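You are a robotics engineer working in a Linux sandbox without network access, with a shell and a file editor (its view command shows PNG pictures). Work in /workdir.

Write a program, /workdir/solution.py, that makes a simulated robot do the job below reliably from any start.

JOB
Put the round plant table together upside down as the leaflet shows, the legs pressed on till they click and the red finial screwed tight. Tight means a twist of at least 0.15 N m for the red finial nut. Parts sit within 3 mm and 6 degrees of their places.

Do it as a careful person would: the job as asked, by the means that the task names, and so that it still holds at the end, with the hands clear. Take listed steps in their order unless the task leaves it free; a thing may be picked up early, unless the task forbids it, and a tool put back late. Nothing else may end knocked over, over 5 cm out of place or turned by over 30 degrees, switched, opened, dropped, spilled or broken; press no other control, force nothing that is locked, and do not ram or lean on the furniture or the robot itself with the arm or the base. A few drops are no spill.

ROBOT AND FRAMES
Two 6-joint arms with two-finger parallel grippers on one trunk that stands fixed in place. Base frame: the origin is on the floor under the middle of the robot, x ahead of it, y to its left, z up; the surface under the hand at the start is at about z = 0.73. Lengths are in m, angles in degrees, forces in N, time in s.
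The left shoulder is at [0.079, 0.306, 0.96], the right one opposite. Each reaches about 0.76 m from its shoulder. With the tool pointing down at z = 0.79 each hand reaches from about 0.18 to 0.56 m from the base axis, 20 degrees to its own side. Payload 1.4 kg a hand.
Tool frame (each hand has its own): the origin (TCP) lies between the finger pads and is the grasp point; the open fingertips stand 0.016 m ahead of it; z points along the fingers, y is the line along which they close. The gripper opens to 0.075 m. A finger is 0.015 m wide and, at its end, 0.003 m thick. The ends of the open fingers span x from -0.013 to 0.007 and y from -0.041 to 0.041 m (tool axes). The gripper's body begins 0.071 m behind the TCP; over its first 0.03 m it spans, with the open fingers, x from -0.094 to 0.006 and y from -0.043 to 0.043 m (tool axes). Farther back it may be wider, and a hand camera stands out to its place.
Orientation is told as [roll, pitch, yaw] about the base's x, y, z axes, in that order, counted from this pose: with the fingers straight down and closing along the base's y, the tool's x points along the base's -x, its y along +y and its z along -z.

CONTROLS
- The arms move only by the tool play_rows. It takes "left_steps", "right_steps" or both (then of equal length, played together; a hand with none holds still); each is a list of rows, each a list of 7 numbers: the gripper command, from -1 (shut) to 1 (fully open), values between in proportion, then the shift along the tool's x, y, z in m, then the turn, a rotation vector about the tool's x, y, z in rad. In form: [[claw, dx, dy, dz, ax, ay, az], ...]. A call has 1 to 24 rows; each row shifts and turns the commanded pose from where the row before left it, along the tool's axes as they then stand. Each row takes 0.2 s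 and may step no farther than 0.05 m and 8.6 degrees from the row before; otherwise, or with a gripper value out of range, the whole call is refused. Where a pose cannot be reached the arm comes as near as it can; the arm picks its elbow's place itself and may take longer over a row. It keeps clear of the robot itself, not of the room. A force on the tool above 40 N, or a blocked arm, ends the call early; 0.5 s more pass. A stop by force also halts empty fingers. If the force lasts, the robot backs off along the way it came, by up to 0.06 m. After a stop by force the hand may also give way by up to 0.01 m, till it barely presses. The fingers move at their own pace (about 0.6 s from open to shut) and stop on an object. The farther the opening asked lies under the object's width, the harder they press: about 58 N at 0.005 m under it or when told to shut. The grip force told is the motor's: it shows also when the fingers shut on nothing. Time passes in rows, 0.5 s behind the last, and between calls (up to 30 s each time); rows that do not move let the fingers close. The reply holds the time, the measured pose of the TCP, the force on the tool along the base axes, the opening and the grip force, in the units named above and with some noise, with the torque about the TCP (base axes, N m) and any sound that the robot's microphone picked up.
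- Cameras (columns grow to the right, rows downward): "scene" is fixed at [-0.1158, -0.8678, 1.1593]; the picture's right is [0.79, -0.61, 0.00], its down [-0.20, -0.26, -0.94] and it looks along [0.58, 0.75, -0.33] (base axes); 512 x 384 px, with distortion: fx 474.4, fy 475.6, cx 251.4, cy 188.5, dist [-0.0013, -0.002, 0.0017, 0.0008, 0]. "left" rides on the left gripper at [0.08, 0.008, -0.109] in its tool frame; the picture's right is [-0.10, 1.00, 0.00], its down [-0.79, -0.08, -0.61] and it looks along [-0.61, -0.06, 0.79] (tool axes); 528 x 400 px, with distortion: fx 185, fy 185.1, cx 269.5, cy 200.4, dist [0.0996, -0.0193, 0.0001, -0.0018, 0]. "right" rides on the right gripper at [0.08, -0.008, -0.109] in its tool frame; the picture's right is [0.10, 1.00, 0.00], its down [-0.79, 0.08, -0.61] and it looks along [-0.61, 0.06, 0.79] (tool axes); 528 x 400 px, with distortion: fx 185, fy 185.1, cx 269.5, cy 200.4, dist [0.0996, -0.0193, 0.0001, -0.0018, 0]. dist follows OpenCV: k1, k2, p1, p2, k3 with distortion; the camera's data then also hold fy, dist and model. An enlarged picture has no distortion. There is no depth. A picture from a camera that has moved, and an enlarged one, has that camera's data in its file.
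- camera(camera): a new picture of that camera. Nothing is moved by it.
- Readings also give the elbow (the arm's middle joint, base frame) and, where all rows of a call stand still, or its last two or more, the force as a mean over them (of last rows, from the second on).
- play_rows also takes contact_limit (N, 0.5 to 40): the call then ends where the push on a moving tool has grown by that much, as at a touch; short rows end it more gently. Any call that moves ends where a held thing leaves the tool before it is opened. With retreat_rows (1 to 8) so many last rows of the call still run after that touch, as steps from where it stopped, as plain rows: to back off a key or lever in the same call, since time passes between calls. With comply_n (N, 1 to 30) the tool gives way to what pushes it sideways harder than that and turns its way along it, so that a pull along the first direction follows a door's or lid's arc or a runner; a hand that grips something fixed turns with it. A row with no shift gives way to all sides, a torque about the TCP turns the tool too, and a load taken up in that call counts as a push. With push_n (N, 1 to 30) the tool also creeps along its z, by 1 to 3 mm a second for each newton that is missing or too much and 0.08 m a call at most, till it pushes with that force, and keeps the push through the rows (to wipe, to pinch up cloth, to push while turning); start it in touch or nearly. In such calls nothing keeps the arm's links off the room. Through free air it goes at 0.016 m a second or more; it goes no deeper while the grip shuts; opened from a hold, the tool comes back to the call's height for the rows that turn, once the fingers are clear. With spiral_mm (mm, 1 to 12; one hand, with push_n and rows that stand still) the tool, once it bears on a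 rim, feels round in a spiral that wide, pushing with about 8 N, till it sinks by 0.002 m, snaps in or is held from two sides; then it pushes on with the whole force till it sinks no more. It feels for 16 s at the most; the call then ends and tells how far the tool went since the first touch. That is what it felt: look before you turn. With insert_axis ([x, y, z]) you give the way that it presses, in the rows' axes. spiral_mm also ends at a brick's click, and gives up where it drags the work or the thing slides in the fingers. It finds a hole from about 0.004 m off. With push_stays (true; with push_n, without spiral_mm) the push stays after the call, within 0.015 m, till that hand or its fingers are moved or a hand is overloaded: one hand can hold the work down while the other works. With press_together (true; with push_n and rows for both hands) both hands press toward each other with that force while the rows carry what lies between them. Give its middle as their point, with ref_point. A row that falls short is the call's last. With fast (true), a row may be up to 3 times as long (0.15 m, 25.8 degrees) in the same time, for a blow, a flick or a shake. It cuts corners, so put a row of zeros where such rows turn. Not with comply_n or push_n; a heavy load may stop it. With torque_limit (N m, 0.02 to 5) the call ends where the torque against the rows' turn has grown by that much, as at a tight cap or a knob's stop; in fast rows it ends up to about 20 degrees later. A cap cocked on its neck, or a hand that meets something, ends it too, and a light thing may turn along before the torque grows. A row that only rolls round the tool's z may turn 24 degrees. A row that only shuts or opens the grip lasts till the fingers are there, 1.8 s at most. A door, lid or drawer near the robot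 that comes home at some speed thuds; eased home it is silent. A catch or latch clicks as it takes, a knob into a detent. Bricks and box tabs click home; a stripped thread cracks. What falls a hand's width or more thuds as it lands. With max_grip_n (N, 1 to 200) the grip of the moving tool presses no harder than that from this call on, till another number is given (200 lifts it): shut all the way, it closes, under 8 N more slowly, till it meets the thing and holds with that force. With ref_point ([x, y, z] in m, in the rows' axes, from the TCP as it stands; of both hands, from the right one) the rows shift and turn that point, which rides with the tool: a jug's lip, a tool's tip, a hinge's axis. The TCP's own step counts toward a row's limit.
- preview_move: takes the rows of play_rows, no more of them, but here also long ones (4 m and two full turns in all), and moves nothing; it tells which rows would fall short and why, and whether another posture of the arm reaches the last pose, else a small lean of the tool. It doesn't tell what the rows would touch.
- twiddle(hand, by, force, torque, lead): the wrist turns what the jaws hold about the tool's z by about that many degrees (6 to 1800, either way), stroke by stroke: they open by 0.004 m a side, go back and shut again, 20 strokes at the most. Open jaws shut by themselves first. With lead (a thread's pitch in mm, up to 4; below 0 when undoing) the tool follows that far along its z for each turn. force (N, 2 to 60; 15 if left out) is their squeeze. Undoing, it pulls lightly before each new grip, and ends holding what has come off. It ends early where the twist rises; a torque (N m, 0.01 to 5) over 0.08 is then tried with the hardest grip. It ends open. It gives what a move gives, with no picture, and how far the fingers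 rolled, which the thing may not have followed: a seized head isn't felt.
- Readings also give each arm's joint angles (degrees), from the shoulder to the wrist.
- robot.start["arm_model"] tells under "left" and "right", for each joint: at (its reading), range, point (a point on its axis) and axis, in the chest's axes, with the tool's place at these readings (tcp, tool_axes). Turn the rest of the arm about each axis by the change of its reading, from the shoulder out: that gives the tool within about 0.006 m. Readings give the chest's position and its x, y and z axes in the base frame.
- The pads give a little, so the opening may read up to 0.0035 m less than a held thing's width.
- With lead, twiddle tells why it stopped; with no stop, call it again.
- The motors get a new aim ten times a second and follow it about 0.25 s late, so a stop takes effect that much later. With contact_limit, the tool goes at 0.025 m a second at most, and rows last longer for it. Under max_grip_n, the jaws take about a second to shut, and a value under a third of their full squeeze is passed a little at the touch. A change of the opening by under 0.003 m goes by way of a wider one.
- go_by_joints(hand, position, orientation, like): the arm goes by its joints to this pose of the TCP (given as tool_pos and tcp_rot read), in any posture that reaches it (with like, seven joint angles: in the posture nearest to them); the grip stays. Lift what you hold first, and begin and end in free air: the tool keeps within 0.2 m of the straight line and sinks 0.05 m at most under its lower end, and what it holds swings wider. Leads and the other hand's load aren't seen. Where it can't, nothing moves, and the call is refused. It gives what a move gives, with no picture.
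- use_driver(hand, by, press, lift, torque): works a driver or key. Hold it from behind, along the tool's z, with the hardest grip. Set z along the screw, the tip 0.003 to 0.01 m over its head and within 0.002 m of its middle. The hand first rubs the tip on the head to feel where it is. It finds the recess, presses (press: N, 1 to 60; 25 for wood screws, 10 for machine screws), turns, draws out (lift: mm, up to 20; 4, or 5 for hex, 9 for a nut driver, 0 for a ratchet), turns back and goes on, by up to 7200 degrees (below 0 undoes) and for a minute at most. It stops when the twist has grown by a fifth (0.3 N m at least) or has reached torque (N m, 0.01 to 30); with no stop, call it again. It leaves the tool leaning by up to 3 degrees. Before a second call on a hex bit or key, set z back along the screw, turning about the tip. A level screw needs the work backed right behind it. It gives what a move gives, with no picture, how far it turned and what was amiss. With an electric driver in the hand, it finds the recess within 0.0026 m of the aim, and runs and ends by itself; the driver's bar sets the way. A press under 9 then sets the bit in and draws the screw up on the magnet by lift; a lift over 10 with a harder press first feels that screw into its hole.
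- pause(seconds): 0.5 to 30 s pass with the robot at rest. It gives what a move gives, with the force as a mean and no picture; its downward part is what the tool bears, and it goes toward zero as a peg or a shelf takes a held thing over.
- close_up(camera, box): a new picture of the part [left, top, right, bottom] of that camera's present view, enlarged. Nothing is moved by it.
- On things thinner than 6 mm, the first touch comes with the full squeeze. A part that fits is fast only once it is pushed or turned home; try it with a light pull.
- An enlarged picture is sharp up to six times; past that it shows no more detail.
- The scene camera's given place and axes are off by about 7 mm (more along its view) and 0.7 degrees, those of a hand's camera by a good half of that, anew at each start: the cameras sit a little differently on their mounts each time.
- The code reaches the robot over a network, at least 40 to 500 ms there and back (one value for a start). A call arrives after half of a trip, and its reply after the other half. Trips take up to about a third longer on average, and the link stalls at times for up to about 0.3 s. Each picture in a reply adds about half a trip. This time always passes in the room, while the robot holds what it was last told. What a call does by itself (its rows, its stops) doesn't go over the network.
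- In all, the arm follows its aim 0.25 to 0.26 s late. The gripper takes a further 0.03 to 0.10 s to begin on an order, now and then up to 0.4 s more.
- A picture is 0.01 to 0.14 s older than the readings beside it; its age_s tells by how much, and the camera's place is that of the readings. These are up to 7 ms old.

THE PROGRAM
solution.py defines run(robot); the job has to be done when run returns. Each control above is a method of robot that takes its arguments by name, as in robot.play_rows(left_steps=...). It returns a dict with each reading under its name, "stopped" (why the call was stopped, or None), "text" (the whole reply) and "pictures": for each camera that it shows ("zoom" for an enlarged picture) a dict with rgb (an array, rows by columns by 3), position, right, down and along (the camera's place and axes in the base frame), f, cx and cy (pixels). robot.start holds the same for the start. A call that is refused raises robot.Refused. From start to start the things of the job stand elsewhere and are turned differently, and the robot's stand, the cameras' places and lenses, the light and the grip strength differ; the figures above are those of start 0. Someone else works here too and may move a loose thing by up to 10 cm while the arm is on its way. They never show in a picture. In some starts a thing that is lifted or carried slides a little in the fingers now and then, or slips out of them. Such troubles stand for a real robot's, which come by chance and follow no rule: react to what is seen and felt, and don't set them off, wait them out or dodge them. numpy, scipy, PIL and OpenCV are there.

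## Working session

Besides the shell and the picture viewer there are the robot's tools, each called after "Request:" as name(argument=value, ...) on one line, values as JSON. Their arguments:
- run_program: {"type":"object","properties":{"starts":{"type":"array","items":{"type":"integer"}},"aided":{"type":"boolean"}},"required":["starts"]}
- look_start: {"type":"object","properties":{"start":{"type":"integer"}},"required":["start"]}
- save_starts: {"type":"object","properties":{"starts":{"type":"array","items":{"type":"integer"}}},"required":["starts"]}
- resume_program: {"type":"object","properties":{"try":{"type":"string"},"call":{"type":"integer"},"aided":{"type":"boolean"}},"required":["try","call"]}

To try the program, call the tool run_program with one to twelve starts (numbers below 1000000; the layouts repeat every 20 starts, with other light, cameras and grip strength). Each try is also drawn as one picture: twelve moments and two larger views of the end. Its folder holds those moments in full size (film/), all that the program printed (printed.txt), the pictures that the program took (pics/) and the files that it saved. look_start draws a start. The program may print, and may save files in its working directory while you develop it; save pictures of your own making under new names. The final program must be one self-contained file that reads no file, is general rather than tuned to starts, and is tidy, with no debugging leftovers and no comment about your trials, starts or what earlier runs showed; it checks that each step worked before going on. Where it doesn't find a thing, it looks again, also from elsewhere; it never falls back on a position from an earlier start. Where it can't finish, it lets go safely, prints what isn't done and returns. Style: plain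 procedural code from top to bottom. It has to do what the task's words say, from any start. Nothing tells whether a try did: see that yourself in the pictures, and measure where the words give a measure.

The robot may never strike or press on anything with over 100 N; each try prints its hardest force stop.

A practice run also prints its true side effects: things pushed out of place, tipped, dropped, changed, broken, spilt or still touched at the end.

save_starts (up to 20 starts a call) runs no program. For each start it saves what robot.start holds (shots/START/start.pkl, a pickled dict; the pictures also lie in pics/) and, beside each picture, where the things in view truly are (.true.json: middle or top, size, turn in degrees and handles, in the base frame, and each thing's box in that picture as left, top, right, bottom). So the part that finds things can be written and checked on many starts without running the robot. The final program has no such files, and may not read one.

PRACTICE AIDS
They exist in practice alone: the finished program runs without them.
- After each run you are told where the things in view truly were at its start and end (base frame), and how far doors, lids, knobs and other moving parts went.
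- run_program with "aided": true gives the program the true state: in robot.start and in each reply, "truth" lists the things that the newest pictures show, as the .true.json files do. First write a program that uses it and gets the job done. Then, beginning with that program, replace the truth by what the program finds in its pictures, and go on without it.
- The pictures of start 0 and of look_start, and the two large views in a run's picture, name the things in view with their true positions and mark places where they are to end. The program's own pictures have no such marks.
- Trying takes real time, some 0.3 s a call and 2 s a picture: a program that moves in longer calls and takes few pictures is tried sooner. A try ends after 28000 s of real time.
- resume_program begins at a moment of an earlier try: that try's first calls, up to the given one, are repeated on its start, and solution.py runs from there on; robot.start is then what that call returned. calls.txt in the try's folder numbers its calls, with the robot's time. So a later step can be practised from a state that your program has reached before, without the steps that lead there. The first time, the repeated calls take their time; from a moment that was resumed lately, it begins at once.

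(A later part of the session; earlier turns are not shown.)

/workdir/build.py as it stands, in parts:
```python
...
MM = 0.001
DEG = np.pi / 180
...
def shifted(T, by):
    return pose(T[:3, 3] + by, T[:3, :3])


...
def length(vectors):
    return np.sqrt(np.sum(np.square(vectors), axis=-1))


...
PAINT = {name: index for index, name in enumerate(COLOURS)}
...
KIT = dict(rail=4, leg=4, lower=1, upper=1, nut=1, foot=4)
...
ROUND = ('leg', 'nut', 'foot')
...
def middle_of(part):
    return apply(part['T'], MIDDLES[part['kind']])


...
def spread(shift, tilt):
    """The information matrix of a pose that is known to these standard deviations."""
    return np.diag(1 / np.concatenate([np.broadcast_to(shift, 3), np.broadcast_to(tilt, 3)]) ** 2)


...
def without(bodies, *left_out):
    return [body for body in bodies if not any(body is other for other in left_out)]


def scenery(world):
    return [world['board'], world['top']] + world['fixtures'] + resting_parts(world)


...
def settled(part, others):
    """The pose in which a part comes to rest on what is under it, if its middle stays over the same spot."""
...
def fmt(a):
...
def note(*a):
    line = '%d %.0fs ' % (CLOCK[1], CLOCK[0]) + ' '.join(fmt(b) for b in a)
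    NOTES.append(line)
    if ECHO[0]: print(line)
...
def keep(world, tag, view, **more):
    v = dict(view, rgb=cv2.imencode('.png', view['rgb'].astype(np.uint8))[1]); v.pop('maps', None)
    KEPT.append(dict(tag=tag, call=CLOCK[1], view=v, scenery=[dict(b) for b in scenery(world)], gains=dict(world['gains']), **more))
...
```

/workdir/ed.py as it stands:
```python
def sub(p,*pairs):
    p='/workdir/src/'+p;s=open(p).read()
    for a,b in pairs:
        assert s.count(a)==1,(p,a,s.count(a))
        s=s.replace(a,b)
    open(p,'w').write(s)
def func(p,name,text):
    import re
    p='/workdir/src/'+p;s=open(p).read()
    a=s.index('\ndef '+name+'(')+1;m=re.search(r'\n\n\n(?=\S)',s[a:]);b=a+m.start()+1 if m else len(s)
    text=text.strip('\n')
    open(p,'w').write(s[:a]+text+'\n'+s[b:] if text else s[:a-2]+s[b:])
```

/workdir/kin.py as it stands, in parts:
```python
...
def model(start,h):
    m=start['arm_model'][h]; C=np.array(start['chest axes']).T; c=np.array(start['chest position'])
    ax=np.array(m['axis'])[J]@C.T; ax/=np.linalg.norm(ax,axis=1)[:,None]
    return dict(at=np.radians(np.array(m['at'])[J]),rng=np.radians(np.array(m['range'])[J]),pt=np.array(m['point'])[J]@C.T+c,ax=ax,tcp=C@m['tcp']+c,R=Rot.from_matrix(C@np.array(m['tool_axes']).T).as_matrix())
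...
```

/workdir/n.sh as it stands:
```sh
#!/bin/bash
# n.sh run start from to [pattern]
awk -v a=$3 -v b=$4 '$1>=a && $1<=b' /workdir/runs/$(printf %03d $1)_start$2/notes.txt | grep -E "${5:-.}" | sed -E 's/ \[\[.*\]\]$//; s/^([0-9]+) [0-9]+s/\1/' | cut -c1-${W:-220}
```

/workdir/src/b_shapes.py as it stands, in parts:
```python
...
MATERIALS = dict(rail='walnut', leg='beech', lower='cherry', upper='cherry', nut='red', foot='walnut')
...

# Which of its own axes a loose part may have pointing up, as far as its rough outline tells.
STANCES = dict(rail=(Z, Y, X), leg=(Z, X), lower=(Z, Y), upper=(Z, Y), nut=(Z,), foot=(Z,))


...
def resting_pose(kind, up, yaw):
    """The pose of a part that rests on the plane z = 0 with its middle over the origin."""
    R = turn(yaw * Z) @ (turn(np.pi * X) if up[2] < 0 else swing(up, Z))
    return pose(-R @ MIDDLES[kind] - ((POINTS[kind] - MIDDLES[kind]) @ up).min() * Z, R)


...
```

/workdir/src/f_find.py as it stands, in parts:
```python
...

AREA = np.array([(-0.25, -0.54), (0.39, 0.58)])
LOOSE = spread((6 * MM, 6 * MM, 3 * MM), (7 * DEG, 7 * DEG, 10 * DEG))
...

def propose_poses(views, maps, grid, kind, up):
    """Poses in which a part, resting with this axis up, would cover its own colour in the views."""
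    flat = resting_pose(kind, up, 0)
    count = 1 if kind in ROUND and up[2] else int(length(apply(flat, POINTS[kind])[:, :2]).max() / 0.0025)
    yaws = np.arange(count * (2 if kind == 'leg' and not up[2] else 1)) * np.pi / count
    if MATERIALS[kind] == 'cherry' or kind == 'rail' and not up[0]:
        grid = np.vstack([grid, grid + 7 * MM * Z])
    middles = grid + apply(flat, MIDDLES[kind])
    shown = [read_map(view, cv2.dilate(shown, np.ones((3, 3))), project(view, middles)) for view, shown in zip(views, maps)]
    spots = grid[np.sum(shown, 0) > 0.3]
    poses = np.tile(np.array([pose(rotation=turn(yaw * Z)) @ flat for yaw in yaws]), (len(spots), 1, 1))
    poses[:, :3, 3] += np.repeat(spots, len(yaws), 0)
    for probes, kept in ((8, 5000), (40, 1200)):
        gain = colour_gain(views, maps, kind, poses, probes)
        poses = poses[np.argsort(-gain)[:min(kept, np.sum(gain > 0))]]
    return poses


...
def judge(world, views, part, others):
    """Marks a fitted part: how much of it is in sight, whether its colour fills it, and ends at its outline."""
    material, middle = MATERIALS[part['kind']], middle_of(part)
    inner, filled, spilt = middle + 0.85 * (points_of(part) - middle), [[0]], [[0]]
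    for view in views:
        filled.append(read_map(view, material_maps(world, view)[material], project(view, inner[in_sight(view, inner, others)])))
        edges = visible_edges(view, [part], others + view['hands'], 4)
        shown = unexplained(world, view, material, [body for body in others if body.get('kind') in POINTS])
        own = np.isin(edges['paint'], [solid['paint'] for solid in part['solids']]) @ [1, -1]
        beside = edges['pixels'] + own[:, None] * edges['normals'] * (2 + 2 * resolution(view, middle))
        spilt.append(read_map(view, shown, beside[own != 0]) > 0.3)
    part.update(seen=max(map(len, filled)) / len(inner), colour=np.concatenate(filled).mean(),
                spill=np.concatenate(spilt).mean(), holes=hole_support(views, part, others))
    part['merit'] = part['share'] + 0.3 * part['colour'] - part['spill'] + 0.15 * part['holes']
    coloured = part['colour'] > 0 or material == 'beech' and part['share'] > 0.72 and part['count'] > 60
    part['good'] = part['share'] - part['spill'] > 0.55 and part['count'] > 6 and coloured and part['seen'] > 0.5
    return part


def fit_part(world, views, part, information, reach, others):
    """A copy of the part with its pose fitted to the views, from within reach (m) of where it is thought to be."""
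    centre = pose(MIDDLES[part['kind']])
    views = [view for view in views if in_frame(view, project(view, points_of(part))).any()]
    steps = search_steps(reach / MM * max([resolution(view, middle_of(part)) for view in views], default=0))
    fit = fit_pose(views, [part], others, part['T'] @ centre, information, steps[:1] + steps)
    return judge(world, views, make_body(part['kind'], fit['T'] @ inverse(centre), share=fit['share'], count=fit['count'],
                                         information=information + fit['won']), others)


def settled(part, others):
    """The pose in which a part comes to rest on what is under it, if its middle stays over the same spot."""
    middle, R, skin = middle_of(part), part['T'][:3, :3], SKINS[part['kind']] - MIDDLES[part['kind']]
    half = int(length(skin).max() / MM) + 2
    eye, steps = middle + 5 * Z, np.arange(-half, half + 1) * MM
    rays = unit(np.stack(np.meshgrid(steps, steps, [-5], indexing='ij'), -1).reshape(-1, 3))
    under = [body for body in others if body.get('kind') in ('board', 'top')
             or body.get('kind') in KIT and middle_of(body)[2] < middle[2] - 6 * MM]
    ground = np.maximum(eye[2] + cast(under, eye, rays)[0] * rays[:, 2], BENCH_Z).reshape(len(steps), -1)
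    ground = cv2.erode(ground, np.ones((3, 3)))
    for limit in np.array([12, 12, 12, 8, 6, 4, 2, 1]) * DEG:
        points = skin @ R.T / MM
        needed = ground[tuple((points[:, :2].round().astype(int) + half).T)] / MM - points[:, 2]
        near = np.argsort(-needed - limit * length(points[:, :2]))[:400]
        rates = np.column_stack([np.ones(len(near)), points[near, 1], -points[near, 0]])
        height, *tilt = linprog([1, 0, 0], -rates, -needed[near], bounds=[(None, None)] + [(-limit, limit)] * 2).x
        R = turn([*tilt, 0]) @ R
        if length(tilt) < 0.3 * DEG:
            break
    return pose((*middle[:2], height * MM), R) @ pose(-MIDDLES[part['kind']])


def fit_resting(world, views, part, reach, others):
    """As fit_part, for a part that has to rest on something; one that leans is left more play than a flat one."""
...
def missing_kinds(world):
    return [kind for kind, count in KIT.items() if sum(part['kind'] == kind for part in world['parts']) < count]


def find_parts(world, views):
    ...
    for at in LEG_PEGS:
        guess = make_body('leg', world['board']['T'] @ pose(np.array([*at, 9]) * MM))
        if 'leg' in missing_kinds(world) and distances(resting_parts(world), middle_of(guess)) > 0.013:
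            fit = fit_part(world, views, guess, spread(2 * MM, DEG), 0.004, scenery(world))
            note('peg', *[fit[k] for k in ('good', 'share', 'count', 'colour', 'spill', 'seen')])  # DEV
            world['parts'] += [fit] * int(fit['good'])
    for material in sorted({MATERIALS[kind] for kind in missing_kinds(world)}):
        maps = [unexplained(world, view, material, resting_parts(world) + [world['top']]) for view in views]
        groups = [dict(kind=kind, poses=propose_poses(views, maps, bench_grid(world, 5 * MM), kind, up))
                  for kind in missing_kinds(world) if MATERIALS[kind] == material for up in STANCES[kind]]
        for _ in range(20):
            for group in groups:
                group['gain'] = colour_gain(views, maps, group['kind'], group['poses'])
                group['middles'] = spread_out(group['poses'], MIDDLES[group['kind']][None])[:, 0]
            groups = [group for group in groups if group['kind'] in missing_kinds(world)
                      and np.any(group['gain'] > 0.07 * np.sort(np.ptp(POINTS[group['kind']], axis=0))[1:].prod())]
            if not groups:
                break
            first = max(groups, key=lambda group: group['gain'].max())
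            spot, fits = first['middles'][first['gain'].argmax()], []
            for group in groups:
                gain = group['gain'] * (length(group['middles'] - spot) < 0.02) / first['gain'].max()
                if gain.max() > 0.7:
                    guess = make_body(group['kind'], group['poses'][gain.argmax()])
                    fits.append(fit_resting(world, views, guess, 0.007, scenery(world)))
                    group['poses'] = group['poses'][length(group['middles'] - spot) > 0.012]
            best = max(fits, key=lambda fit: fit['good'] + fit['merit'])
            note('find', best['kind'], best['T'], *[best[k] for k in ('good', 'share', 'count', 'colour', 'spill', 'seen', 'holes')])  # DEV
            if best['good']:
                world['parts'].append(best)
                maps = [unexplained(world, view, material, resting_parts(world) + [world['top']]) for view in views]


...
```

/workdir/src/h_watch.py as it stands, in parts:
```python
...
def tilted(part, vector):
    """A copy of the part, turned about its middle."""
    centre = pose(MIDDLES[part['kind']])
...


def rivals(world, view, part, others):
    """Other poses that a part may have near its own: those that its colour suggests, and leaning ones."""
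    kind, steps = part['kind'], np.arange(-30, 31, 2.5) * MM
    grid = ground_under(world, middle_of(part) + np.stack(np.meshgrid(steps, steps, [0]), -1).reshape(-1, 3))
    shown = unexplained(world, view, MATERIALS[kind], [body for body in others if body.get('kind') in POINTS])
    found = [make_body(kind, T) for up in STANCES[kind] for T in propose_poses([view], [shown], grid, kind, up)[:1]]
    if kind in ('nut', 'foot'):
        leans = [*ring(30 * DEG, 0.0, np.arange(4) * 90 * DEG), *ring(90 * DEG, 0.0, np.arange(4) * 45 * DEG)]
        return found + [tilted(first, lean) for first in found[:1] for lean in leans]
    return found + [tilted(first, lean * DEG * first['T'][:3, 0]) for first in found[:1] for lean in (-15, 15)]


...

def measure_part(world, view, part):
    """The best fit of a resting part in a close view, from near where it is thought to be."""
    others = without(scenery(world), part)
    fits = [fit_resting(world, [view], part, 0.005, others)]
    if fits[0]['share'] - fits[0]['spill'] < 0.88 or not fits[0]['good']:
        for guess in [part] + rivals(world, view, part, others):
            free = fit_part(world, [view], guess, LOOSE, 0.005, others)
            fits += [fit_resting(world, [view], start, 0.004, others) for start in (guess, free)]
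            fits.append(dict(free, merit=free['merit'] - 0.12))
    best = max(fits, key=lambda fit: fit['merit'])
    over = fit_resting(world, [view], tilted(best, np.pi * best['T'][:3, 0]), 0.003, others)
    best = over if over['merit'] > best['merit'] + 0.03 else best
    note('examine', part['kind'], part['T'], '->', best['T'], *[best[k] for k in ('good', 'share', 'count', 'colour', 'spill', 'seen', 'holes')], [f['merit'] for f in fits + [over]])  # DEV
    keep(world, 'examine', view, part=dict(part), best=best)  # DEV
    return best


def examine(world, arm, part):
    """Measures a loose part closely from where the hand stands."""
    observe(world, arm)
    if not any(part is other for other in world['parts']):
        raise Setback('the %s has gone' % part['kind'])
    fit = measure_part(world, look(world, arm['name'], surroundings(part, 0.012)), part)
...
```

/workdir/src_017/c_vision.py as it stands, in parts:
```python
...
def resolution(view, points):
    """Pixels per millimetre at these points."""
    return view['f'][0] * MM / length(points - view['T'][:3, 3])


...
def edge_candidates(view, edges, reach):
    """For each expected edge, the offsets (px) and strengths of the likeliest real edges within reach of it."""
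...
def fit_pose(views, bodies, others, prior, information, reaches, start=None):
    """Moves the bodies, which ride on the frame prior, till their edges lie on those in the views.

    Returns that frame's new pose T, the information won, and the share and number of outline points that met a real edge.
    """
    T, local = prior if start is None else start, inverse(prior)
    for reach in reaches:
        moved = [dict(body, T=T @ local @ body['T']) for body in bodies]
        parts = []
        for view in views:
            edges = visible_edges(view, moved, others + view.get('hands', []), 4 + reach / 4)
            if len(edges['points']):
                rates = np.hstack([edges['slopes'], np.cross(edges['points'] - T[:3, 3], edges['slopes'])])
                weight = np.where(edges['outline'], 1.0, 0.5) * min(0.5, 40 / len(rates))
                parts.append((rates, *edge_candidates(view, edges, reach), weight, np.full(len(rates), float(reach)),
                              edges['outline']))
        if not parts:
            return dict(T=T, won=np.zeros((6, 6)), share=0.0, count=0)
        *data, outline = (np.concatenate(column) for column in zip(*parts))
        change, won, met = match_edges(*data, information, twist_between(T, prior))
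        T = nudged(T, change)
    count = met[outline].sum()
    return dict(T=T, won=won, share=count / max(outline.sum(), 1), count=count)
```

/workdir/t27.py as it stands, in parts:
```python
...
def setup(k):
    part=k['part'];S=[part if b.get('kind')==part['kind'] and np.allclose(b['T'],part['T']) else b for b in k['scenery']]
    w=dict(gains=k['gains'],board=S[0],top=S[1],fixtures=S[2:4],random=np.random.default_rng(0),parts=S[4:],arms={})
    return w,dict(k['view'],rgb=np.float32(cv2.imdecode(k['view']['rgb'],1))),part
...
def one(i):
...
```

View /workdir/v/m.png

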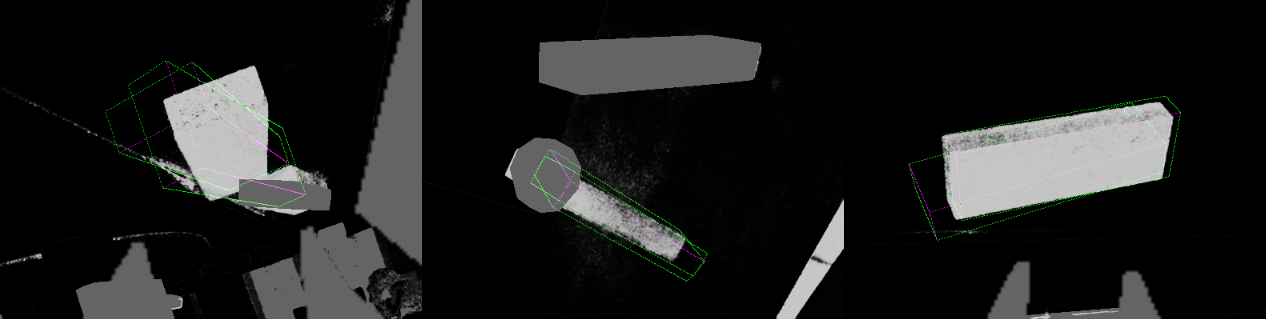

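```bash
cd /workdir; export OMP_NUM_THREADS=1; cat > /tmp/e.py <<'E'
import sys; sys.path.insert(0,'/workdir')
from ed import *
sub('f_find.py',("""    ground = cv2.erode(ground, np.ones((3, 3)))
    for limit in np.array([12, 12, 12, 8, 6, 4, 2, 1]) * DEG:
        points = skin @ R.T / MM
        needed = ground[tuple((points[:, :2].round().astype(int) + half).T)] / MM - points[:, 2]
""","""    # Close to a step in the ground, either height may be the right one.
    low, high, height = cv2.erode(ground / MM, np.ones((5, 5))), cv2.dilate(ground / MM, np.ones((3, 3))), middle[2] / MM
    for limit in np.array([12, 12, 12, 8, 6, 4, 2, 1]) * DEG:
        points = skin @ R.T / MM
        cells = tuple((points[:, :2].round().astype(int) + half).T)
        needed = np.clip(height + points[:, 2] - 0.3, low[cells], high[cells]) - points[:, 2]
"""),
("    part['merit'] = part['share'] + 0.3 * part['colour'] - part['spill'] + 0.15 * part['holes']",
 "    part['merit'] = part['share'] + CREASE * part['creases'] + 0.3 * part['colour'] - part['spill'] + 0.15 * part['holes']"),
("share=fit['share'], count=fit['count'],\n                                         information=information + fit['won']), others)","share=fit['share'], count=fit['count'],\n                                         creases=fit['creases']), others)"),
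("AREA = np","CREASE = 0.3\nAREA = np"))
sub('c_vision.py',("""    for reach in reaches:
        moved = [dict(body, T=T @ local @ body['T']) for body in bodies]
        parts = []
        for view in views:
""","""    sharpness = np.array([resolution(view, T[:3, 3]) for view in views])
    for widest in reaches:
        moved = [dict(body, T=T @ local @ body['T']) for body in bodies]
        parts = []
        for view, reach in zip(views, np.maximum(widest * sharpness / sharpness.max(initial=0), 3)):
"""),
("share=0.0, count=0)","share=0.0, count=0, creases=0.0)"),
("    return dict(T=T, won=won, share=count / max(outline.sum(), 1), count=count)","    return dict(T=T, won=won, share=count / max(outline.sum(), 1), count=count, creases=np.sum(met[~outline] - 0.5) / len(met))"))
sub('h_watch.py',("np.arange(-30, 31, 2.5) * MM","np.arange(-45, 46, 3) * MM"),
("for T in propose_poses([view], [shown], grid, kind, up)[:1]]","for T in propose_poses([view], [shown], grid, kind, up)[:1]]"),
("""    return found + [tilted(first, lean * DEG * first['T'][:3, 0]) for first in found[:1] for lean in (-15, 15)]""",
 """    return found + [tilted(first, lean * DEG * first['T'][:3, 0]) for first in found[:1] for lean in (-15, 15)]"""))
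func('h_watch.py','measure_part','''
def measure_part(world, view, part):
    """The best fit of a resting part in a close view, from near where it is thought to be."""
    others = without(scenery(world), part)

    def likelihood(fit):
        flat = np.abs(fit['T'][2, :3]).max() > np.cos(3 * DEG)
        return fit['merit'] + 0.03 * flat + 0.04 * fit['T'][:3, 2] @ part['T'][:3, 2] - length(middle_of(fit) - middle_of(part))

    fits = [fit_resting(world, [view], part, 0.005, others)]
    if fits[0]['share'] - fits[0]['spill'] < 0.88 or not fits[0]['good'] or fits[0]['seen'] < 0.95:
        for guess in [part] + rivals(world, view, part, others):
            free = fit_part(world, [view], guess, LOOSE, 0.005, others)
            fits += [fit_resting(world, [view], start, 0.006, others) for start in (guess, free)]
            fits.append(dict(free, merit=free['merit'] - 0.12))
    best = max(fits, key=lambda fit: likelihood(fit) - 0.3 * min(fit['holes'], 0))
    fits.append(fit_resting(world, [view], tilted(best, np.pi * best['T'][:3, 0]), 0.003, others))
    best = max(fits, key=likelihood)
    note('examine', part['kind'], part['T'], '->', best['T'], *[best[k] for k in ('good', 'share', 'count', 'colour', 'spill', 'seen', 'holes')], [f['merit'] for f in fits])  # DEV
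    keep(world, 'examine', view, part=dict(part), best=best)  # DEV
    return best
''')
sub('f_find.py',("    for probes, kept in ((8, 5000), (40, 1200)):","    for probes, kept in ((8, 8000), (40, 1200), (120, 1200)):"))
E
python3 /tmp/e.py; sed -i "s/^    part=k\['part'\];S=/    k['scenery'][0]['solids']=SOLIDS['board'];part=k['part'];S=/" t27.py;  time python3 t27.py hard 1.2
```

```text
166 bad 20 very 10 median 0.45 time 0.7
17:21:209 FALSE part, accepted=True lower share 0.72 col 0.93 spill 0.00
17:21:238 upper e5.5 tilt 3/0 dyaw 0 share 0.90 col 0.97 spill 0.00 seen 0.79 holes 3.0 
17:21:255 upper e1.0 tilt 7/0 dyaw -0 share 0.89 col 0.95 spill 0.00 seen 1.00 holes 4.0 
17:22:321 nut e2.3 tilt 2/30 dyaw 0 share 0.90 col 0.96 spill 0.00 seen 0.91 holes 0.0 
17:27:118 rail e4.3 tilt 1/0 dyaw 0 share 0.90 col 0.19 spill 0.00 seen 0.79 holes 0.0 
17:28:39 rail e5.2 tilt 1/0 dyaw 1 share 0.92 col 0.77 spill 0.00 seen 1.00 holes 0.0 
17:28:42 rail e39.6 tilt 0/8 dyaw 9 share 0.91 col 0.59 spill 0.02 seen 1.00 holes 0.0 
18:41:19 FALSE part, accepted=True lower share 0.84 col 0.91 spill 0.07
18:41:22 FALSE part, accepted=True upper share 0.86 col 0.93 spill 0.01
18:41:27 FALSE part, accepted=True upper share 0.87 col 0.96 spill 0.00
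18:42:36 foot e2.2 tilt 24/24 dyaw 0 share 0.93 col 0.90 spill 0.00 seen 0.43 holes 0.0 REJ
18:45:9 nut e2.6 tilt 0/180 dyaw 0 share 0.93 col 0.96 spill 0.00 seen 1.00 holes 0.0 
18:49:11 upper e5.2 tilt 7/6 dyaw -0 share 0.90 col 0.98 spill 0.00 seen 1.00 holes 3.0 
18:54:9 FALSE part, accepted=True upper share 0.90 col 0.90 spill 0.00
18:59:12 foot e4.2 tilt 0/0 dyaw 0 share 0.91 col 0.87 spill 0.00 seen 1.00 holes 0.0 
18:59:16 foot e7.0 tilt 1/0 dyaw 0 share 0.85 col 0.91 spill 0.00 seen 1.00 holes 0.0 
real	0m58.756s
user	1m51.095s
sys	0m0.701s
```

```bash
cd /workdir; export OMP_NUM_THREADS=1; python3 t27.py show 17:21:238 17:21:255 18:45:9 18:45:12 18:41:19 18:41:22| cut -c1-330 | sed 's/^0 0s examine//'; python3 t27.py old 0 | grep -E "/180"
```

```text
 upper <568.1 -282.7 733.6 yaw 92.6 tilt 0.6> -> <573.7 -274.7 735.1 yaw 94.3 tilt 3.0> True 0.903 147 0.972 0 0.789 3 [-0.0421 -0.427 -0.432 -0.312 1.67 1.67 1.53 0.154 0.153 -0.0213 1.67 1.65 1.54 1.67 1.67 1.55 1.58]
17:21:238 upper e5.5 tilt 3/0 dyaw 0 share 0.90 col 0.97 spill 0.00 seen 0.79 holes 3.0  (573.4 -277.3 736.0)
 upper <574.1 -276.1 730.4 yaw 94.1 tilt 1.3> -> <565.4 -273.3 730.1 yaw 89.7 tilt 6.6> True 0.894 195 0.948 0 1 4 [0.407 0.407 0.407 0.262 1.65 1.68 1.55 0.13 1.78 0.132 1.78 1.68 1.56 1.65 1.68 1.56 1.34]
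17:21:255 upper e1.0 tilt 7/0 dyaw -0 share 0.89 col 0.95 spill 0.00 seen 1.00 holes 4.0  (566.4 -274.3 736.0)
 nut <317.6 87.6 733.4 yaw -0.0 tilt 3.0> -> <318.2 87.4 732.5 yaw 0.0 tilt 0.4> True 0.925 48.1 0.965 0 1 0 [1.25 1.32]
18:45:9 nut e2.6 tilt 0/180 dyaw 0 share 0.93 col 0.96 spill 0.00 seen 1.00 holes 0.0  (318.4 88.0 739.0)
18:41:37 foot e1.6 tilt 178/180 dyaw 0 share 0.87 col 0.83 spill 0.00 seen 1.00 holes 1.0 
18:41:41 foot e1.3 tilt 179/180 dyaw 0 share 0.92 col 0.68 spill 0.00 seen 1.00 holes 1.0 
18:45:9 nut e0.6 tilt 180/180 dyaw 0 share 0.86 col 0.86 spill 0.00 seen 1.00 holes 1.0 
18:45:13 nut e1.1 tilt 179/180 dyaw 0 share 0.89 col 0.97 spill 0.00 seen 1.00 holes 1.0 
18:45:22 foot e2.9 tilt 178/180 dyaw 0 share 0.85 col 0.86 spill 0.00 seen 1.00 holes 1.0 
18:45:26 foot e2.0 tilt 178/180 dyaw 0 share 0.91 col 0.81 spill 0.00 seen 1.00 holes 1.0 Traceback (most recent call last):
  File "/workdir/t27.py", line 22, in <module>
    k=[k for k in K if k['name']==n][0];w,v,p=setup(k);f=measure_part(w,v,p);print(score(k,f)[1],k['truth'] and fmt(k['truth']['c']))
      ~~~~~~~~~~~~~~~~~~~~~~~~~~~~~~^^^
IndexError: list index out of range
```

View /workdir/v/m.png

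```text
The path /workdir/v/m.png does not exist. Please provide a valid path.
```

```bash
cd /workdir; export OMP_NUM_THREADS=1; cat > /tmp/e.py <<'E'
import sys; sys.path.insert(0,'/workdir')
from ed import *
sub('c_vision.py',("""                parts.append((rates, *edge_candidates(view, edges, reach), weight, np.full(len(rates), float(reach)),
                              edges['outline']))""","""                inner = length(edges['pixels'][:, None] - edges['pixels'][edges['outline']]).min(1, initial=99) > 5
                parts.append((rates, *edge_candidates(view, edges, reach), weight, np.full(len(rates), float(reach)),
                              edges['outline'], inner))"""),
("*data, outline = (","*data, outline, inner = ("),("np.sum(met[~outline] - 0.5)","np.sum(met[inner] - 0.5)"))
sub('f_find.py',("""    if MATERIALS[kind] == 'cherry' or kind == 'rail' and not up[0]:
        grid = np.vstack([grid, grid + 7 * MM * Z])
""",""),
("def propose_poses(views, maps, grid, kind, up):\n    \"\"\"Poses in which a part, resting with this axis up, would","def propose_poses(views, maps, grid, kind, stance):\n    \"\"\"Poses in which a part, resting on the grid in this stance, would"),
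("    flat = resting_pose(kind, up, 0)\n","    up, raised = stance\n    flat = shifted(resting_pose(kind, up, 0), raised * MM * Z)\n"),
("kind, up))\n                  for kind in missing_kinds(world) if MATERIALS[kind] == material for up in STANCES[kind]]","kind, stance))\n                  for kind in missing_kinds(world) if MATERIALS[kind] == material for stance in STANCES[kind]]"),
("CREASE * part['creases'] + 0.3 * part['colour'] - part['spill'] + 0.15 * part['holes']","0.3 * (part['creases'] + part['colour']) - part['spill'] + 0.25 * part['holes']"),("CREASE = 0.3\n",""),
("part['seen'] > 0.5","part['seen'] > 0.35"))
sub('b_shapes.py',("""# Which of its own axes a loose part may have pointing up, as far as its rough outline tells.
STANCES = dict(rail=(Z, Y, X), leg=(Z, X), lower=(Z, Y), upper=(Z, Y), nut=(Z,), foot=(Z,))
""","""# How a loose part may rest, as far as its rough outline tells: its axis that points up, and its height (mm).
STANCES = dict(rail=[(Z, 0), (Y, 0), (X, 0), (Z, 6), (Y, 6)], leg=[(Z, 0), (X, 0)], nut=[(Z, 0)], foot=[(Z, 0)],
               lower=[(Z, 0), (Z, 7), (Y, 0)], upper=[(Z, 0), (Z, 7), (Y, 0)])
"""))
sub('h_watch.py',("for up in STANCES[kind] for T in propose_poses([view], [shown], grid, kind, up)[:1]]","for stance in STANCES[kind] for T in propose_poses([view], [shown], grid, kind, stance)[:1]]"),
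("likelihood(fit) - 0.3 * min(fit['holes'], 0)","likelihood(fit) - 0.4 * min(fit['holes'], 0)"))
E
python3 /tmp/e.py; time python3 t27.py hard 1.2 | grep -v FALSE; python3 t27.py all 0 | awk '{k=$2; for(i=1;i<=NF;i++) if($i=="share") s=$(i+1); if ($0!~/FALSE|REJ|bad/ && s<0.84) print}' | head -20
```

```text
166 bad 20 very 9 median 0.45 time 0.7
17:21:104 rail e6.3 tilt 0/0 dyaw -0 share 0.74 col 0.98 spill 0.05 seen 1.00 holes 0.0 
17:21:238 upper e5.5 tilt 3/0 dyaw 0 share 0.90 col 0.97 spill 0.00 seen 0.79 holes 3.0 
17:21:255 upper e1.0 tilt 7/0 dyaw -0 share 0.89 col 0.95 spill 0.00 seen 1.00 holes 4.0 
17:22:321 nut e2.3 tilt 2/30 dyaw 0 share 0.90 col 0.96 spill 0.00 seen 0.91 holes 0.0 
17:27:118 rail e4.3 tilt 1/0 dyaw 0 share 0.90 col 0.19 spill 0.00 seen 0.79 holes 0.0 
17:28:39 rail e5.2 tilt 1/0 dyaw 1 share 0.92 col 0.77 spill 0.00 seen 1.00 holes 0.0 
17:28:42 rail e42.1 tilt 0/8 dyaw 13 share 0.91 col 0.67 spill 0.00 seen 1.00 holes 0.0 
18:49:11 upper e5.2 tilt 7/6 dyaw -0 share 0.90 col 0.98 spill 0.00 seen 1.00 holes 3.0 
18:59:12 foot e4.2 tilt 0/0 dyaw 0 share 0.91 col 0.87 spill 0.00 seen 1.00 holes 0.0 
18:59:16 foot e7.0 tilt 1/0 dyaw 0 share 0.85 col 0.91 spill 0.00 seen 1.00 holes 0.0 
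13:18:191 leg e1.0 tilt 0/0 dyaw 0 share 0.78 col -0.03 spill 0.00 seen 1.00 holes 0.0 
13:6:278 leg e0.8 tilt 0/0 dyaw 0 share 0.79 col 0.30 spill 0.00 seen 1.00 holes 0.0 
17:20:193 leg e1.0 tilt 0/0 dyaw 0 share 0.81 col 0.37 spill 0.00 seen 1.00 holes 0.0 
17:21:104 rail e6.3 tilt 0/0 dyaw -0 share 0.74 col 0.98 spill 0.05 seen 1.00 holes 0.0 
17:21:108 leg e0.7 tilt 0/0 dyaw 0 share 0.82 col -0.34 spill 0.00 seen 1.00 holes 0.0 
17:21:187 leg e0.4 tilt 0/0 dyaw 0 share 0.77 col 0.12 spill 0.00 seen 1.00 holes 0.0 
17:22:244 leg e0.7 tilt 0/0 dyaw 0 share 0.83 col 0.13 spill 0.00 seen 1.00 holes 0.0 
17:28:317 leg e0.9 tilt 0/0 dyaw 0 share 0.83 col 0.23 spill 0.01 seen 1.00 holes 0.0 
17:34:69 rail e1.7 tilt 89/90 dyaw 1 share 0.83 col 0.96 spill 0.01 seen 1.00 holes 0.0 
18:54:22 rail e1.2 tilt 15/15 dyaw -1 share 0.81 col 0.91 spill 0.00 seen 1.00 holes 0.0 
real	1m6.783s
user	2m6.022s
sys	0m0.689s
```

```bash
cd /workdir; export OMP_NUM_THREADS=1; cat > t31.py <<'E'
from t27 import *
for n in sys.argv[1:]:
    k=[k for k in K if k['name']==n][0];w,v,p=setup(k);o=without(scenery(w),p);print(fmt(w['board']['T']))
    for g in rivals(w,v,p,o)[:3]:
        f=fit_resting(w,[v],g,0.006,o)
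        print(fmt(g['T']),fmt(settled(g,o)),fmt(f['T']),fmt([f[x] for x in('share','creases','holes','colour','merit')]))
E
python3 t31.py 17:21:238 17:21:255; ./n.sh 17 21 96 104 "locate|top|confirm|final"
```

```text
<405.4 -90.4 730.0 yaw -0.3 tilt 0.0>
<571.1 -279.7 730.0 yaw 96.9 tilt 0.0> <569.8 -279.7 735.2 yaw 96.8 tilt 12.7> <573.2 -275.4 732.7 yaw 94.2 tilt 4.7> [0.899 0 3 0.972 1.94]
<571.1 -276.7 737.0 yaw 96.9 tilt 0.0> <569.8 -276.7 735.2 yaw 96.8 tilt 12.7> <573.2 -275.4 732.7 yaw 94.2 tilt 4.7> [0.899 0 3 0.972 1.94]
<571.1 -279.9 742.0 yaw 92.3 tilt 90.0> <571.1 -279.9 742.0 yaw 92.3 tilt 90.0> <573.1 -279.7 742.3 yaw 94.0 tilt 90.5> [0.42 -0.00935 -0.35 0.925 0.151]
<405.4 -90.4 730.0 yaw -0.3 tilt 0.0>
<565.0 -276.2 730.0 yaw 92.3 tilt 0.0> <562.6 -276.2 735.7 yaw 91.8 tilt 23.9> <564.5 -273.4 730.5 yaw 89.6 tilt 12.0> [0.868 0.0987 3 0.956 1.93]
<565.0 -279.2 737.0 yaw 92.3 tilt 0.0> <562.6 -279.2 735.7 yaw 91.8 tilt 23.9> <564.5 -273.4 730.5 yaw 89.6 tilt 12.0> [0.868 0.0987 3 0.956 1.93]
<562.0 -279.0 742.0 yaw 87.7 tilt 90.0> <562.0 -279.0 742.0 yaw 87.7 tilt 90.0> <561.0 -272.7 741.7 yaw 86.1 tilt 89.2> [0.268 -0.0595 0.821 0.91 0.226]
100 locate right [-0.4 -1.3 0.3|-0.02 0.06 -0.08] 0.857 220 0.18
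100 top [-0.1 0.0 -0.0|-0.00 0.00 0.07] [-0.0 0.3 9.0|-0.00 0.00 0.24] 0.834 151
100 final rail [(0.7 1.5 -1.3) (0.5 1.5 -2.4)]
104 locate right [-0.1 0.4 -0.0|-0.04 -0.06 0.21] 0.826 427 0.234
104 top [-0.0 0.0 0.0|-0.00 0.00 -0.27] [-0.0 0.4 9.0|-0.00 0.00 -0.03] 0.828 350
104 confirm rail False [(-0.0 0.2 -0.4) (-0.0 0.7 -1.0)] 0.921 0.734
104 confirm rail False [(-0.2 0.3 1.1) (-0.2 0.3 0.7)] 0.684 0.989
104 confirm rail True [(0.2 -0.2 0.0) (0.1 -0.2 0.1)] 0.921 0.989
```

```bash
cd /workdir; export OMP_NUM_THREADS=1; cat > /tmp/e.py <<'E'
import sys; sys.path.insert(0,'/workdir')
from ed import *
func('f_find.py','fit_resting','''
def is_flat(part):
    return np.abs(part['T'][2, :3]).max() > np.cos(2.5 * DEG)


def freedom(part):
    """How well the pose of a resting part is known from a rough guess; one that leans has more play than a flat one."""
    tilt = (1 if is_flat(part) else 7 if part['kind'] in ROUND else 3) * DEG
    return spread((6 * MM, 6 * MM, MM), (tilt, tilt, 10 * DEG))


def fit_resting(world, views, part, information, others):
    """Fits a part as it is guessed, and once more after letting it come to rest."""
    part = fit_part(world, views, part, information, 0.007, others)
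    part['T'] = settled(part, others)
    return fit_part(world, views, part, freedom(part), 0.004, others)
''')
sub('f_find.py',("fit_resting(world, views, guess, 0.007, scenery(world))","fit_resting(world, views, guess, freedom(guess), scenery(world))"))
func('h_watch.py','measure_part','''
def measure_part(world, view, part):
    """The best fit of a resting part in a close view, from near where it is thought to be."""
    others = without(scenery(world), part)

    def likelihood(fit):
        return (fit['merit'] + 0.03 * is_flat(fit) + 0.04 * fit['T'][:3, 2] @ part['T'][:3, 2]
                - length(middle_of(fit) - middle_of(part)))

    fits = [fit_resting(world, [view], part, freedom(part), others)]
    if fits[0]['share'] - fits[0]['spill'] < 0.88 or not fits[0]['good'] or fits[0]['seen'] < 0.95:
        for guess in [part] + rivals(world, view, part, others):
            fits += [fit_resting(world, [view], guess, information, others) for information in (freedom(guess), LOOSE)]
        # It may also rest on something that has no model.
        free = fit_part(world, [view], max(fits, key=likelihood), LOOSE, 0.005, others)
        fits.append(dict(free, merit=free['merit'] - 0.12))
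    best = max(fits, key=lambda fit: likelihood(fit) - 0.4 * min(fit['holes'], 0))
    fits.append(fit_resting(world, [view], tilted(best, np.pi * best['T'][:3, 0]), freedom(best), others))
    best = max(fits, key=likelihood)
    note('examine', part['kind'], part['T'], '->', best['T'], *[best[k] for k in ('good', 'share', 'count', 'colour', 'spill', 'seen', 'holes')], [f['merit'] for f in fits])  # DEV
    keep(world, 'examine', view, part=dict(part), best=best)  # DEV
    return best
''')
E
python3 /tmp/e.py; time python3 t27.py all 1.2 | grep -v -E "FALSE|^13:10"
```

```text
244 bad 59 very 50 median 0.53 time 0.6
13:11:131 leg e52.5 tilt 81/0 dyaw 0 share 0.28 col -0.93 spill 0.00 seen 1.00 holes 0.0 REJ
13:11:158 leg e52.1 tilt 83/0 dyaw 0 share 0.32 col -0.88 spill 0.03 seen 1.00 holes 0.0 REJ
13:11:192 leg e55.1 tilt 84/0 dyaw 0 share 0.49 col -0.82 spill 0.01 seen 0.89 holes 0.0 REJ
13:11:213 leg e53.3 tilt 100/0 dyaw 0 share 0.38 col -0.91 spill 0.01 seen 0.93 holes 0.0 REJ
13:18:113 leg e71.3 tilt 89/0 dyaw 0 share 0.38 col 0.10 spill 0.05 seen 0.86 holes 0.0 REJ
13:18:138 leg e46.3 tilt 76/0 dyaw 0 share 0.45 col -0.21 spill 0.17 seen 0.86 holes 0.0 REJ
13:18:166 leg e53.8 tilt 86/0 dyaw 0 share 0.35 col -0.68 spill 0.01 seen 0.74 holes 0.0 REJ
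13:18:191 leg e26.0 tilt 3/0 dyaw 0 share 0.25 col 0.16 spill 0.22 seen 1.00 holes 0.0 REJ
13:6:119 leg e56.0 tilt 77/0 dyaw 0 share 0.16 col -0.79 spill 0.02 seen 0.85 holes 0.0 REJ
13:6:147 leg e61.5 tilt 91/0 dyaw 0 share 0.43 col 0.14 spill 0.16 seen 0.66 holes 0.0 REJ
13:6:170 leg e80.4 tilt 83/0 dyaw 0 share 0.28 col 0.24 spill 0.19 seen 1.00 holes 0.0 REJ
13:6:278 leg e52.4 tilt 97/0 dyaw 0 share 0.25 col -0.16 spill 0.13 seen 0.85 holes 0.0 REJ
17:20:115 leg e61.8 tilt 100/0 dyaw 0 share 0.17 col -0.54 spill 0.03 seen 0.94 holes 0.0 REJ
17:20:139 leg e56.6 tilt 89/0 dyaw 0 share 0.49 col -0.07 spill 0.05 seen 0.71 holes 0.0 REJ
17:20:163 leg e55.6 tilt 88/0 dyaw 0 share 0.11 col -0.70 spill 0.01 seen 0.78 holes 0.0 REJ
17:21:104 rail e6.6 tilt 0/0 dyaw -0 share 0.72 col 0.98 spill 0.05 seen 1.00 holes 0.0 
17:21:108 leg e53.8 tilt 105/0 dyaw 0 share 0.39 col -0.44 spill 0.00 seen 0.79 holes 0.0 REJ
17:21:135 leg e56.2 tilt 96/0 dyaw 0 share 0.10 col -0.70 spill 0.03 seen 0.84 holes 0.0 REJ
17:21:158 leg e59.9 tilt 96/0 dyaw 0 share 0.05 col -0.76 spill 0.01 seen 0.79 holes 0.0 REJ
17:21:187 leg e54.7 tilt 97/0 dyaw 0 share 0.18 col -0.25 spill 0.10 seen 0.99 holes 0.0 REJ
17:21:238 upper e3.9 tilt 2/0 dyaw 0 share 0.90 col 0.97 spill 0.00 seen 0.80 holes 3.0 
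17:21:255 upper e1.1 tilt 9/0 dyaw -0 share 0.88 col 0.95 spill 0.00 seen 1.00 holes 4.0 
17:22:14 rail e11.6 tilt 13/0 dyaw 2 share 0.84 col 0.93 spill 0.00 seen 1.00 holes 0.0 
17:22:167 leg e59.6 tilt 85/0 dyaw 0 share 0.15 col -0.79 spill 0.01 seen 0.71 holes 0.0 REJ
17:22:198 leg e52.5 tilt 79/0 dyaw 0 share 0.30 col 0.20 spill 0.14 seen 0.93 holes 0.0 REJ
17:22:220 leg e4.8 tilt 5/0 dyaw 0 share 0.68 col 0.16 spill 0.05 seen 1.00 holes 0.0 
17:22:244 leg e68.4 tilt 88/0 dyaw 0 share 0.19 col 0.16 spill 0.12 seen 0.97 holes 0.0 REJ
17:22:321 nut e2.6 tilt 2/30 dyaw 0 share 0.90 col 0.96 spill 0.00 seen 0.91 holes 0.0 
17:27:113 rail e13.6 tilt 18/0 dyaw -5 share 0.59 col -0.51 spill 0.00 seen 1.00 holes 0.0 REJ
17:27:118 rail e4.1 tilt 1/0 dyaw 0 share 0.90 col 0.19 spill 0.00 seen 0.79 holes 0.0 
17:27:173 leg e66.5 tilt 91/0 dyaw 0 share 0.37 col 0.02 spill 0.22 seen 0.77 holes 0.0 REJ
17:27:198 leg e52.4 tilt 81/0 dyaw 0 share 0.49 col 0.40 spill 0.33 seen 0.87 holes 0.0 REJ
17:27:221 leg e86.5 tilt 89/0 dyaw 0 share 0.47 col 0.64 spill 0.18 seen 0.99 holes 0.4 REJ
17:27:243 leg e90.1 tilt 100/0 dyaw 0 share 0.42 col 0.27 spill 0.36 seen 1.00 holes 0.1 REJ
17:28:39 rail e47.1 tilt 169/0 dyaw -12 share 0.58 col -0.59 spill 0.00 seen 1.00 holes 0.0 REJ
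17:28:42 rail e40.8 tilt 0/8 dyaw 11 share 0.92 col 0.72 spill 0.02 seen 1.00 holes 0.0 
17:28:179 leg e73.6 tilt 98/0 dyaw 0 share 0.34 col 0.76 spill 0.08 seen 0.88 holes 0.1 REJ
17:28:205 leg e83.6 tilt 92/0 dyaw 0 share 0.46 col 0.74 spill 0.20 seen 0.99 holes -0.5 REJ
17:28:317 leg e54.0 tilt 97/0 dyaw 0 share 0.36 col -0.06 spill 0.17 seen 0.81 holes 0.0 REJ
17:32:148 leg e17.7 tilt 46/0 dyaw 0 share 0.31 col -0.38 spill 0.03 seen 1.00 holes 0.0 REJ
17:32:197 leg e55.6 tilt 87/0 dyaw 0 share 0.12 col -0.63 spill 0.02 seen 0.83 holes 0.0 REJ
17:32:224 leg e36.0 tilt 104/0 dyaw 0 share 0.52 col -0.41 spill 0.03 seen 0.81 holes 0.0 REJ
18:42:26 rail e25.2 tilt 90/0 dyaw 2 share 0.74 col 0.97 spill 0.21 seen 0.93 holes 0.0 REJ
18:49:11 upper e5.2 tilt 7/6 dyaw -0 share 0.90 col 0.98 spill 0.00 seen 1.00 holes 3.0 
18:59:12 foot e4.2 tilt 0/0 dyaw 0 share 0.91 col 0.87 spill 0.00 seen 1.00 holes 0.0 
18:59:16 foot e7.0 tilt 1/0 dyaw 0 share 0.85 col 0.86 spill 0.00 seen 1.00 holes 0.0 
real	1m20.412s
user	2m32.828s
sys	0m0.716s
```

```bash
cd /workdir; export OMP_NUM_THREADS=1; cat > /tmp/e.py <<'E'
import sys; sys.path.insert(0,'/workdir')
from ed import *
func('f_find.py','fit_resting','''
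def fit_resting(world, views, part, information, others):
    """Fits a part as it is guessed, and once more after letting it come to rest; the first fit has to be plainly better."""
    first = fit_part(world, views, part, information, 0.007, others)
    rested = dict(first, T=settled(first, others))
    first['merit'] -= np.interp(abs(middle_of(rested) - middle_of(first))[2], (MM, 4 * MM), (0.02, 0.12))
    return max(first, fit_part(world, views, rested, freedom(rested), 0.004, others), key=lambda fit: fit['merit'])
''')
sub('f_find.py',("""    under = [body for body in others if body.get('kind') in ('board', 'top')
             or body.get('kind') in KIT and middle_of(body)[2] < middle[2] - 6 * MM]
""","""    under = [dict(body, solids=[solid for solid in body['solids'] if solid['paint'] != PAINT['dowel']]) for body in others
             if body.get('kind') in ('board', 'top') or body.get('kind') in KIT and middle_of(body)[2] < middle[2] - 6 * MM]
"""),
("    part['merit'] = part['share'] + 0.3 * (part['creases'] + part['colour']) - part['spill'] + 0.25 * part['holes']",
 "    part['merit'] = (part['share'] + 0.3 * (part['creases'] + part['colour']) - part['spill'] + 0.25 * part['holes']\n                     + 0.04 * is_flat(part))"))
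sub('h_watch.py',("""        return (fit['merit'] + 0.03 * is_flat(fit) + 0.04 * fit['T'][:3, 2] @ part['T'][:3, 2]
                - length(middle_of(fit) - middle_of(part)))""","""        return fit['merit'] + 0.04 * fit['T'][:3, 2] @ part['T'][:3, 2] - length(middle_of(fit) - middle_of(part))"""),
("""        # It may also rest on something that has no model.
        free = fit_part(world, [view], max(fits, key=likelihood), LOOSE, 0.005, others)
        fits.append(dict(free, merit=free['merit'] - 0.12))
""",""))
E
python3 /tmp/e.py; time python3 t27.py all 1.2 | grep -v -E "FALSE|^13:10" | head -24
```

```text
244 bad 23 very 13 median 0.42 time 0.6
17:21:238 upper e3.9 tilt 2/0 dyaw 0 share 0.90 col 0.97 spill 0.00 seen 0.80 holes 3.0 
17:21:255 upper e1.1 tilt 9/0 dyaw -0 share 0.88 col 0.95 spill 0.00 seen 1.00 holes 4.0 
17:22:321 nut e2.6 tilt 2/30 dyaw 0 share 0.90 col 0.96 spill 0.00 seen 0.91 holes 0.0 
17:27:118 rail e4.1 tilt 1/0 dyaw 0 share 0.90 col 0.19 spill 0.00 seen 0.79 holes 0.0 
17:28:39 rail e5.1 tilt 1/0 dyaw 1 share 0.92 col 0.77 spill 0.00 seen 1.00 holes 0.0 
17:28:42 rail e40.8 tilt 0/8 dyaw 11 share 0.92 col 0.72 spill 0.02 seen 1.00 holes 0.0 
18:49:11 upper e5.2 tilt 7/6 dyaw -0 share 0.90 col 0.98 spill 0.00 seen 1.00 holes 3.0 
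18:59:12 foot e4.2 tilt 0/0 dyaw 0 share 0.91 col 0.87 spill 0.00 seen 1.00 holes 0.0 
18:59:16 foot e7.0 tilt 1/0 dyaw 0 share 0.85 col 0.86 spill 0.00 seen 1.00 holes 0.0 
real	1m13.883s
user	2m19.457s
sys	0m0.517s
```

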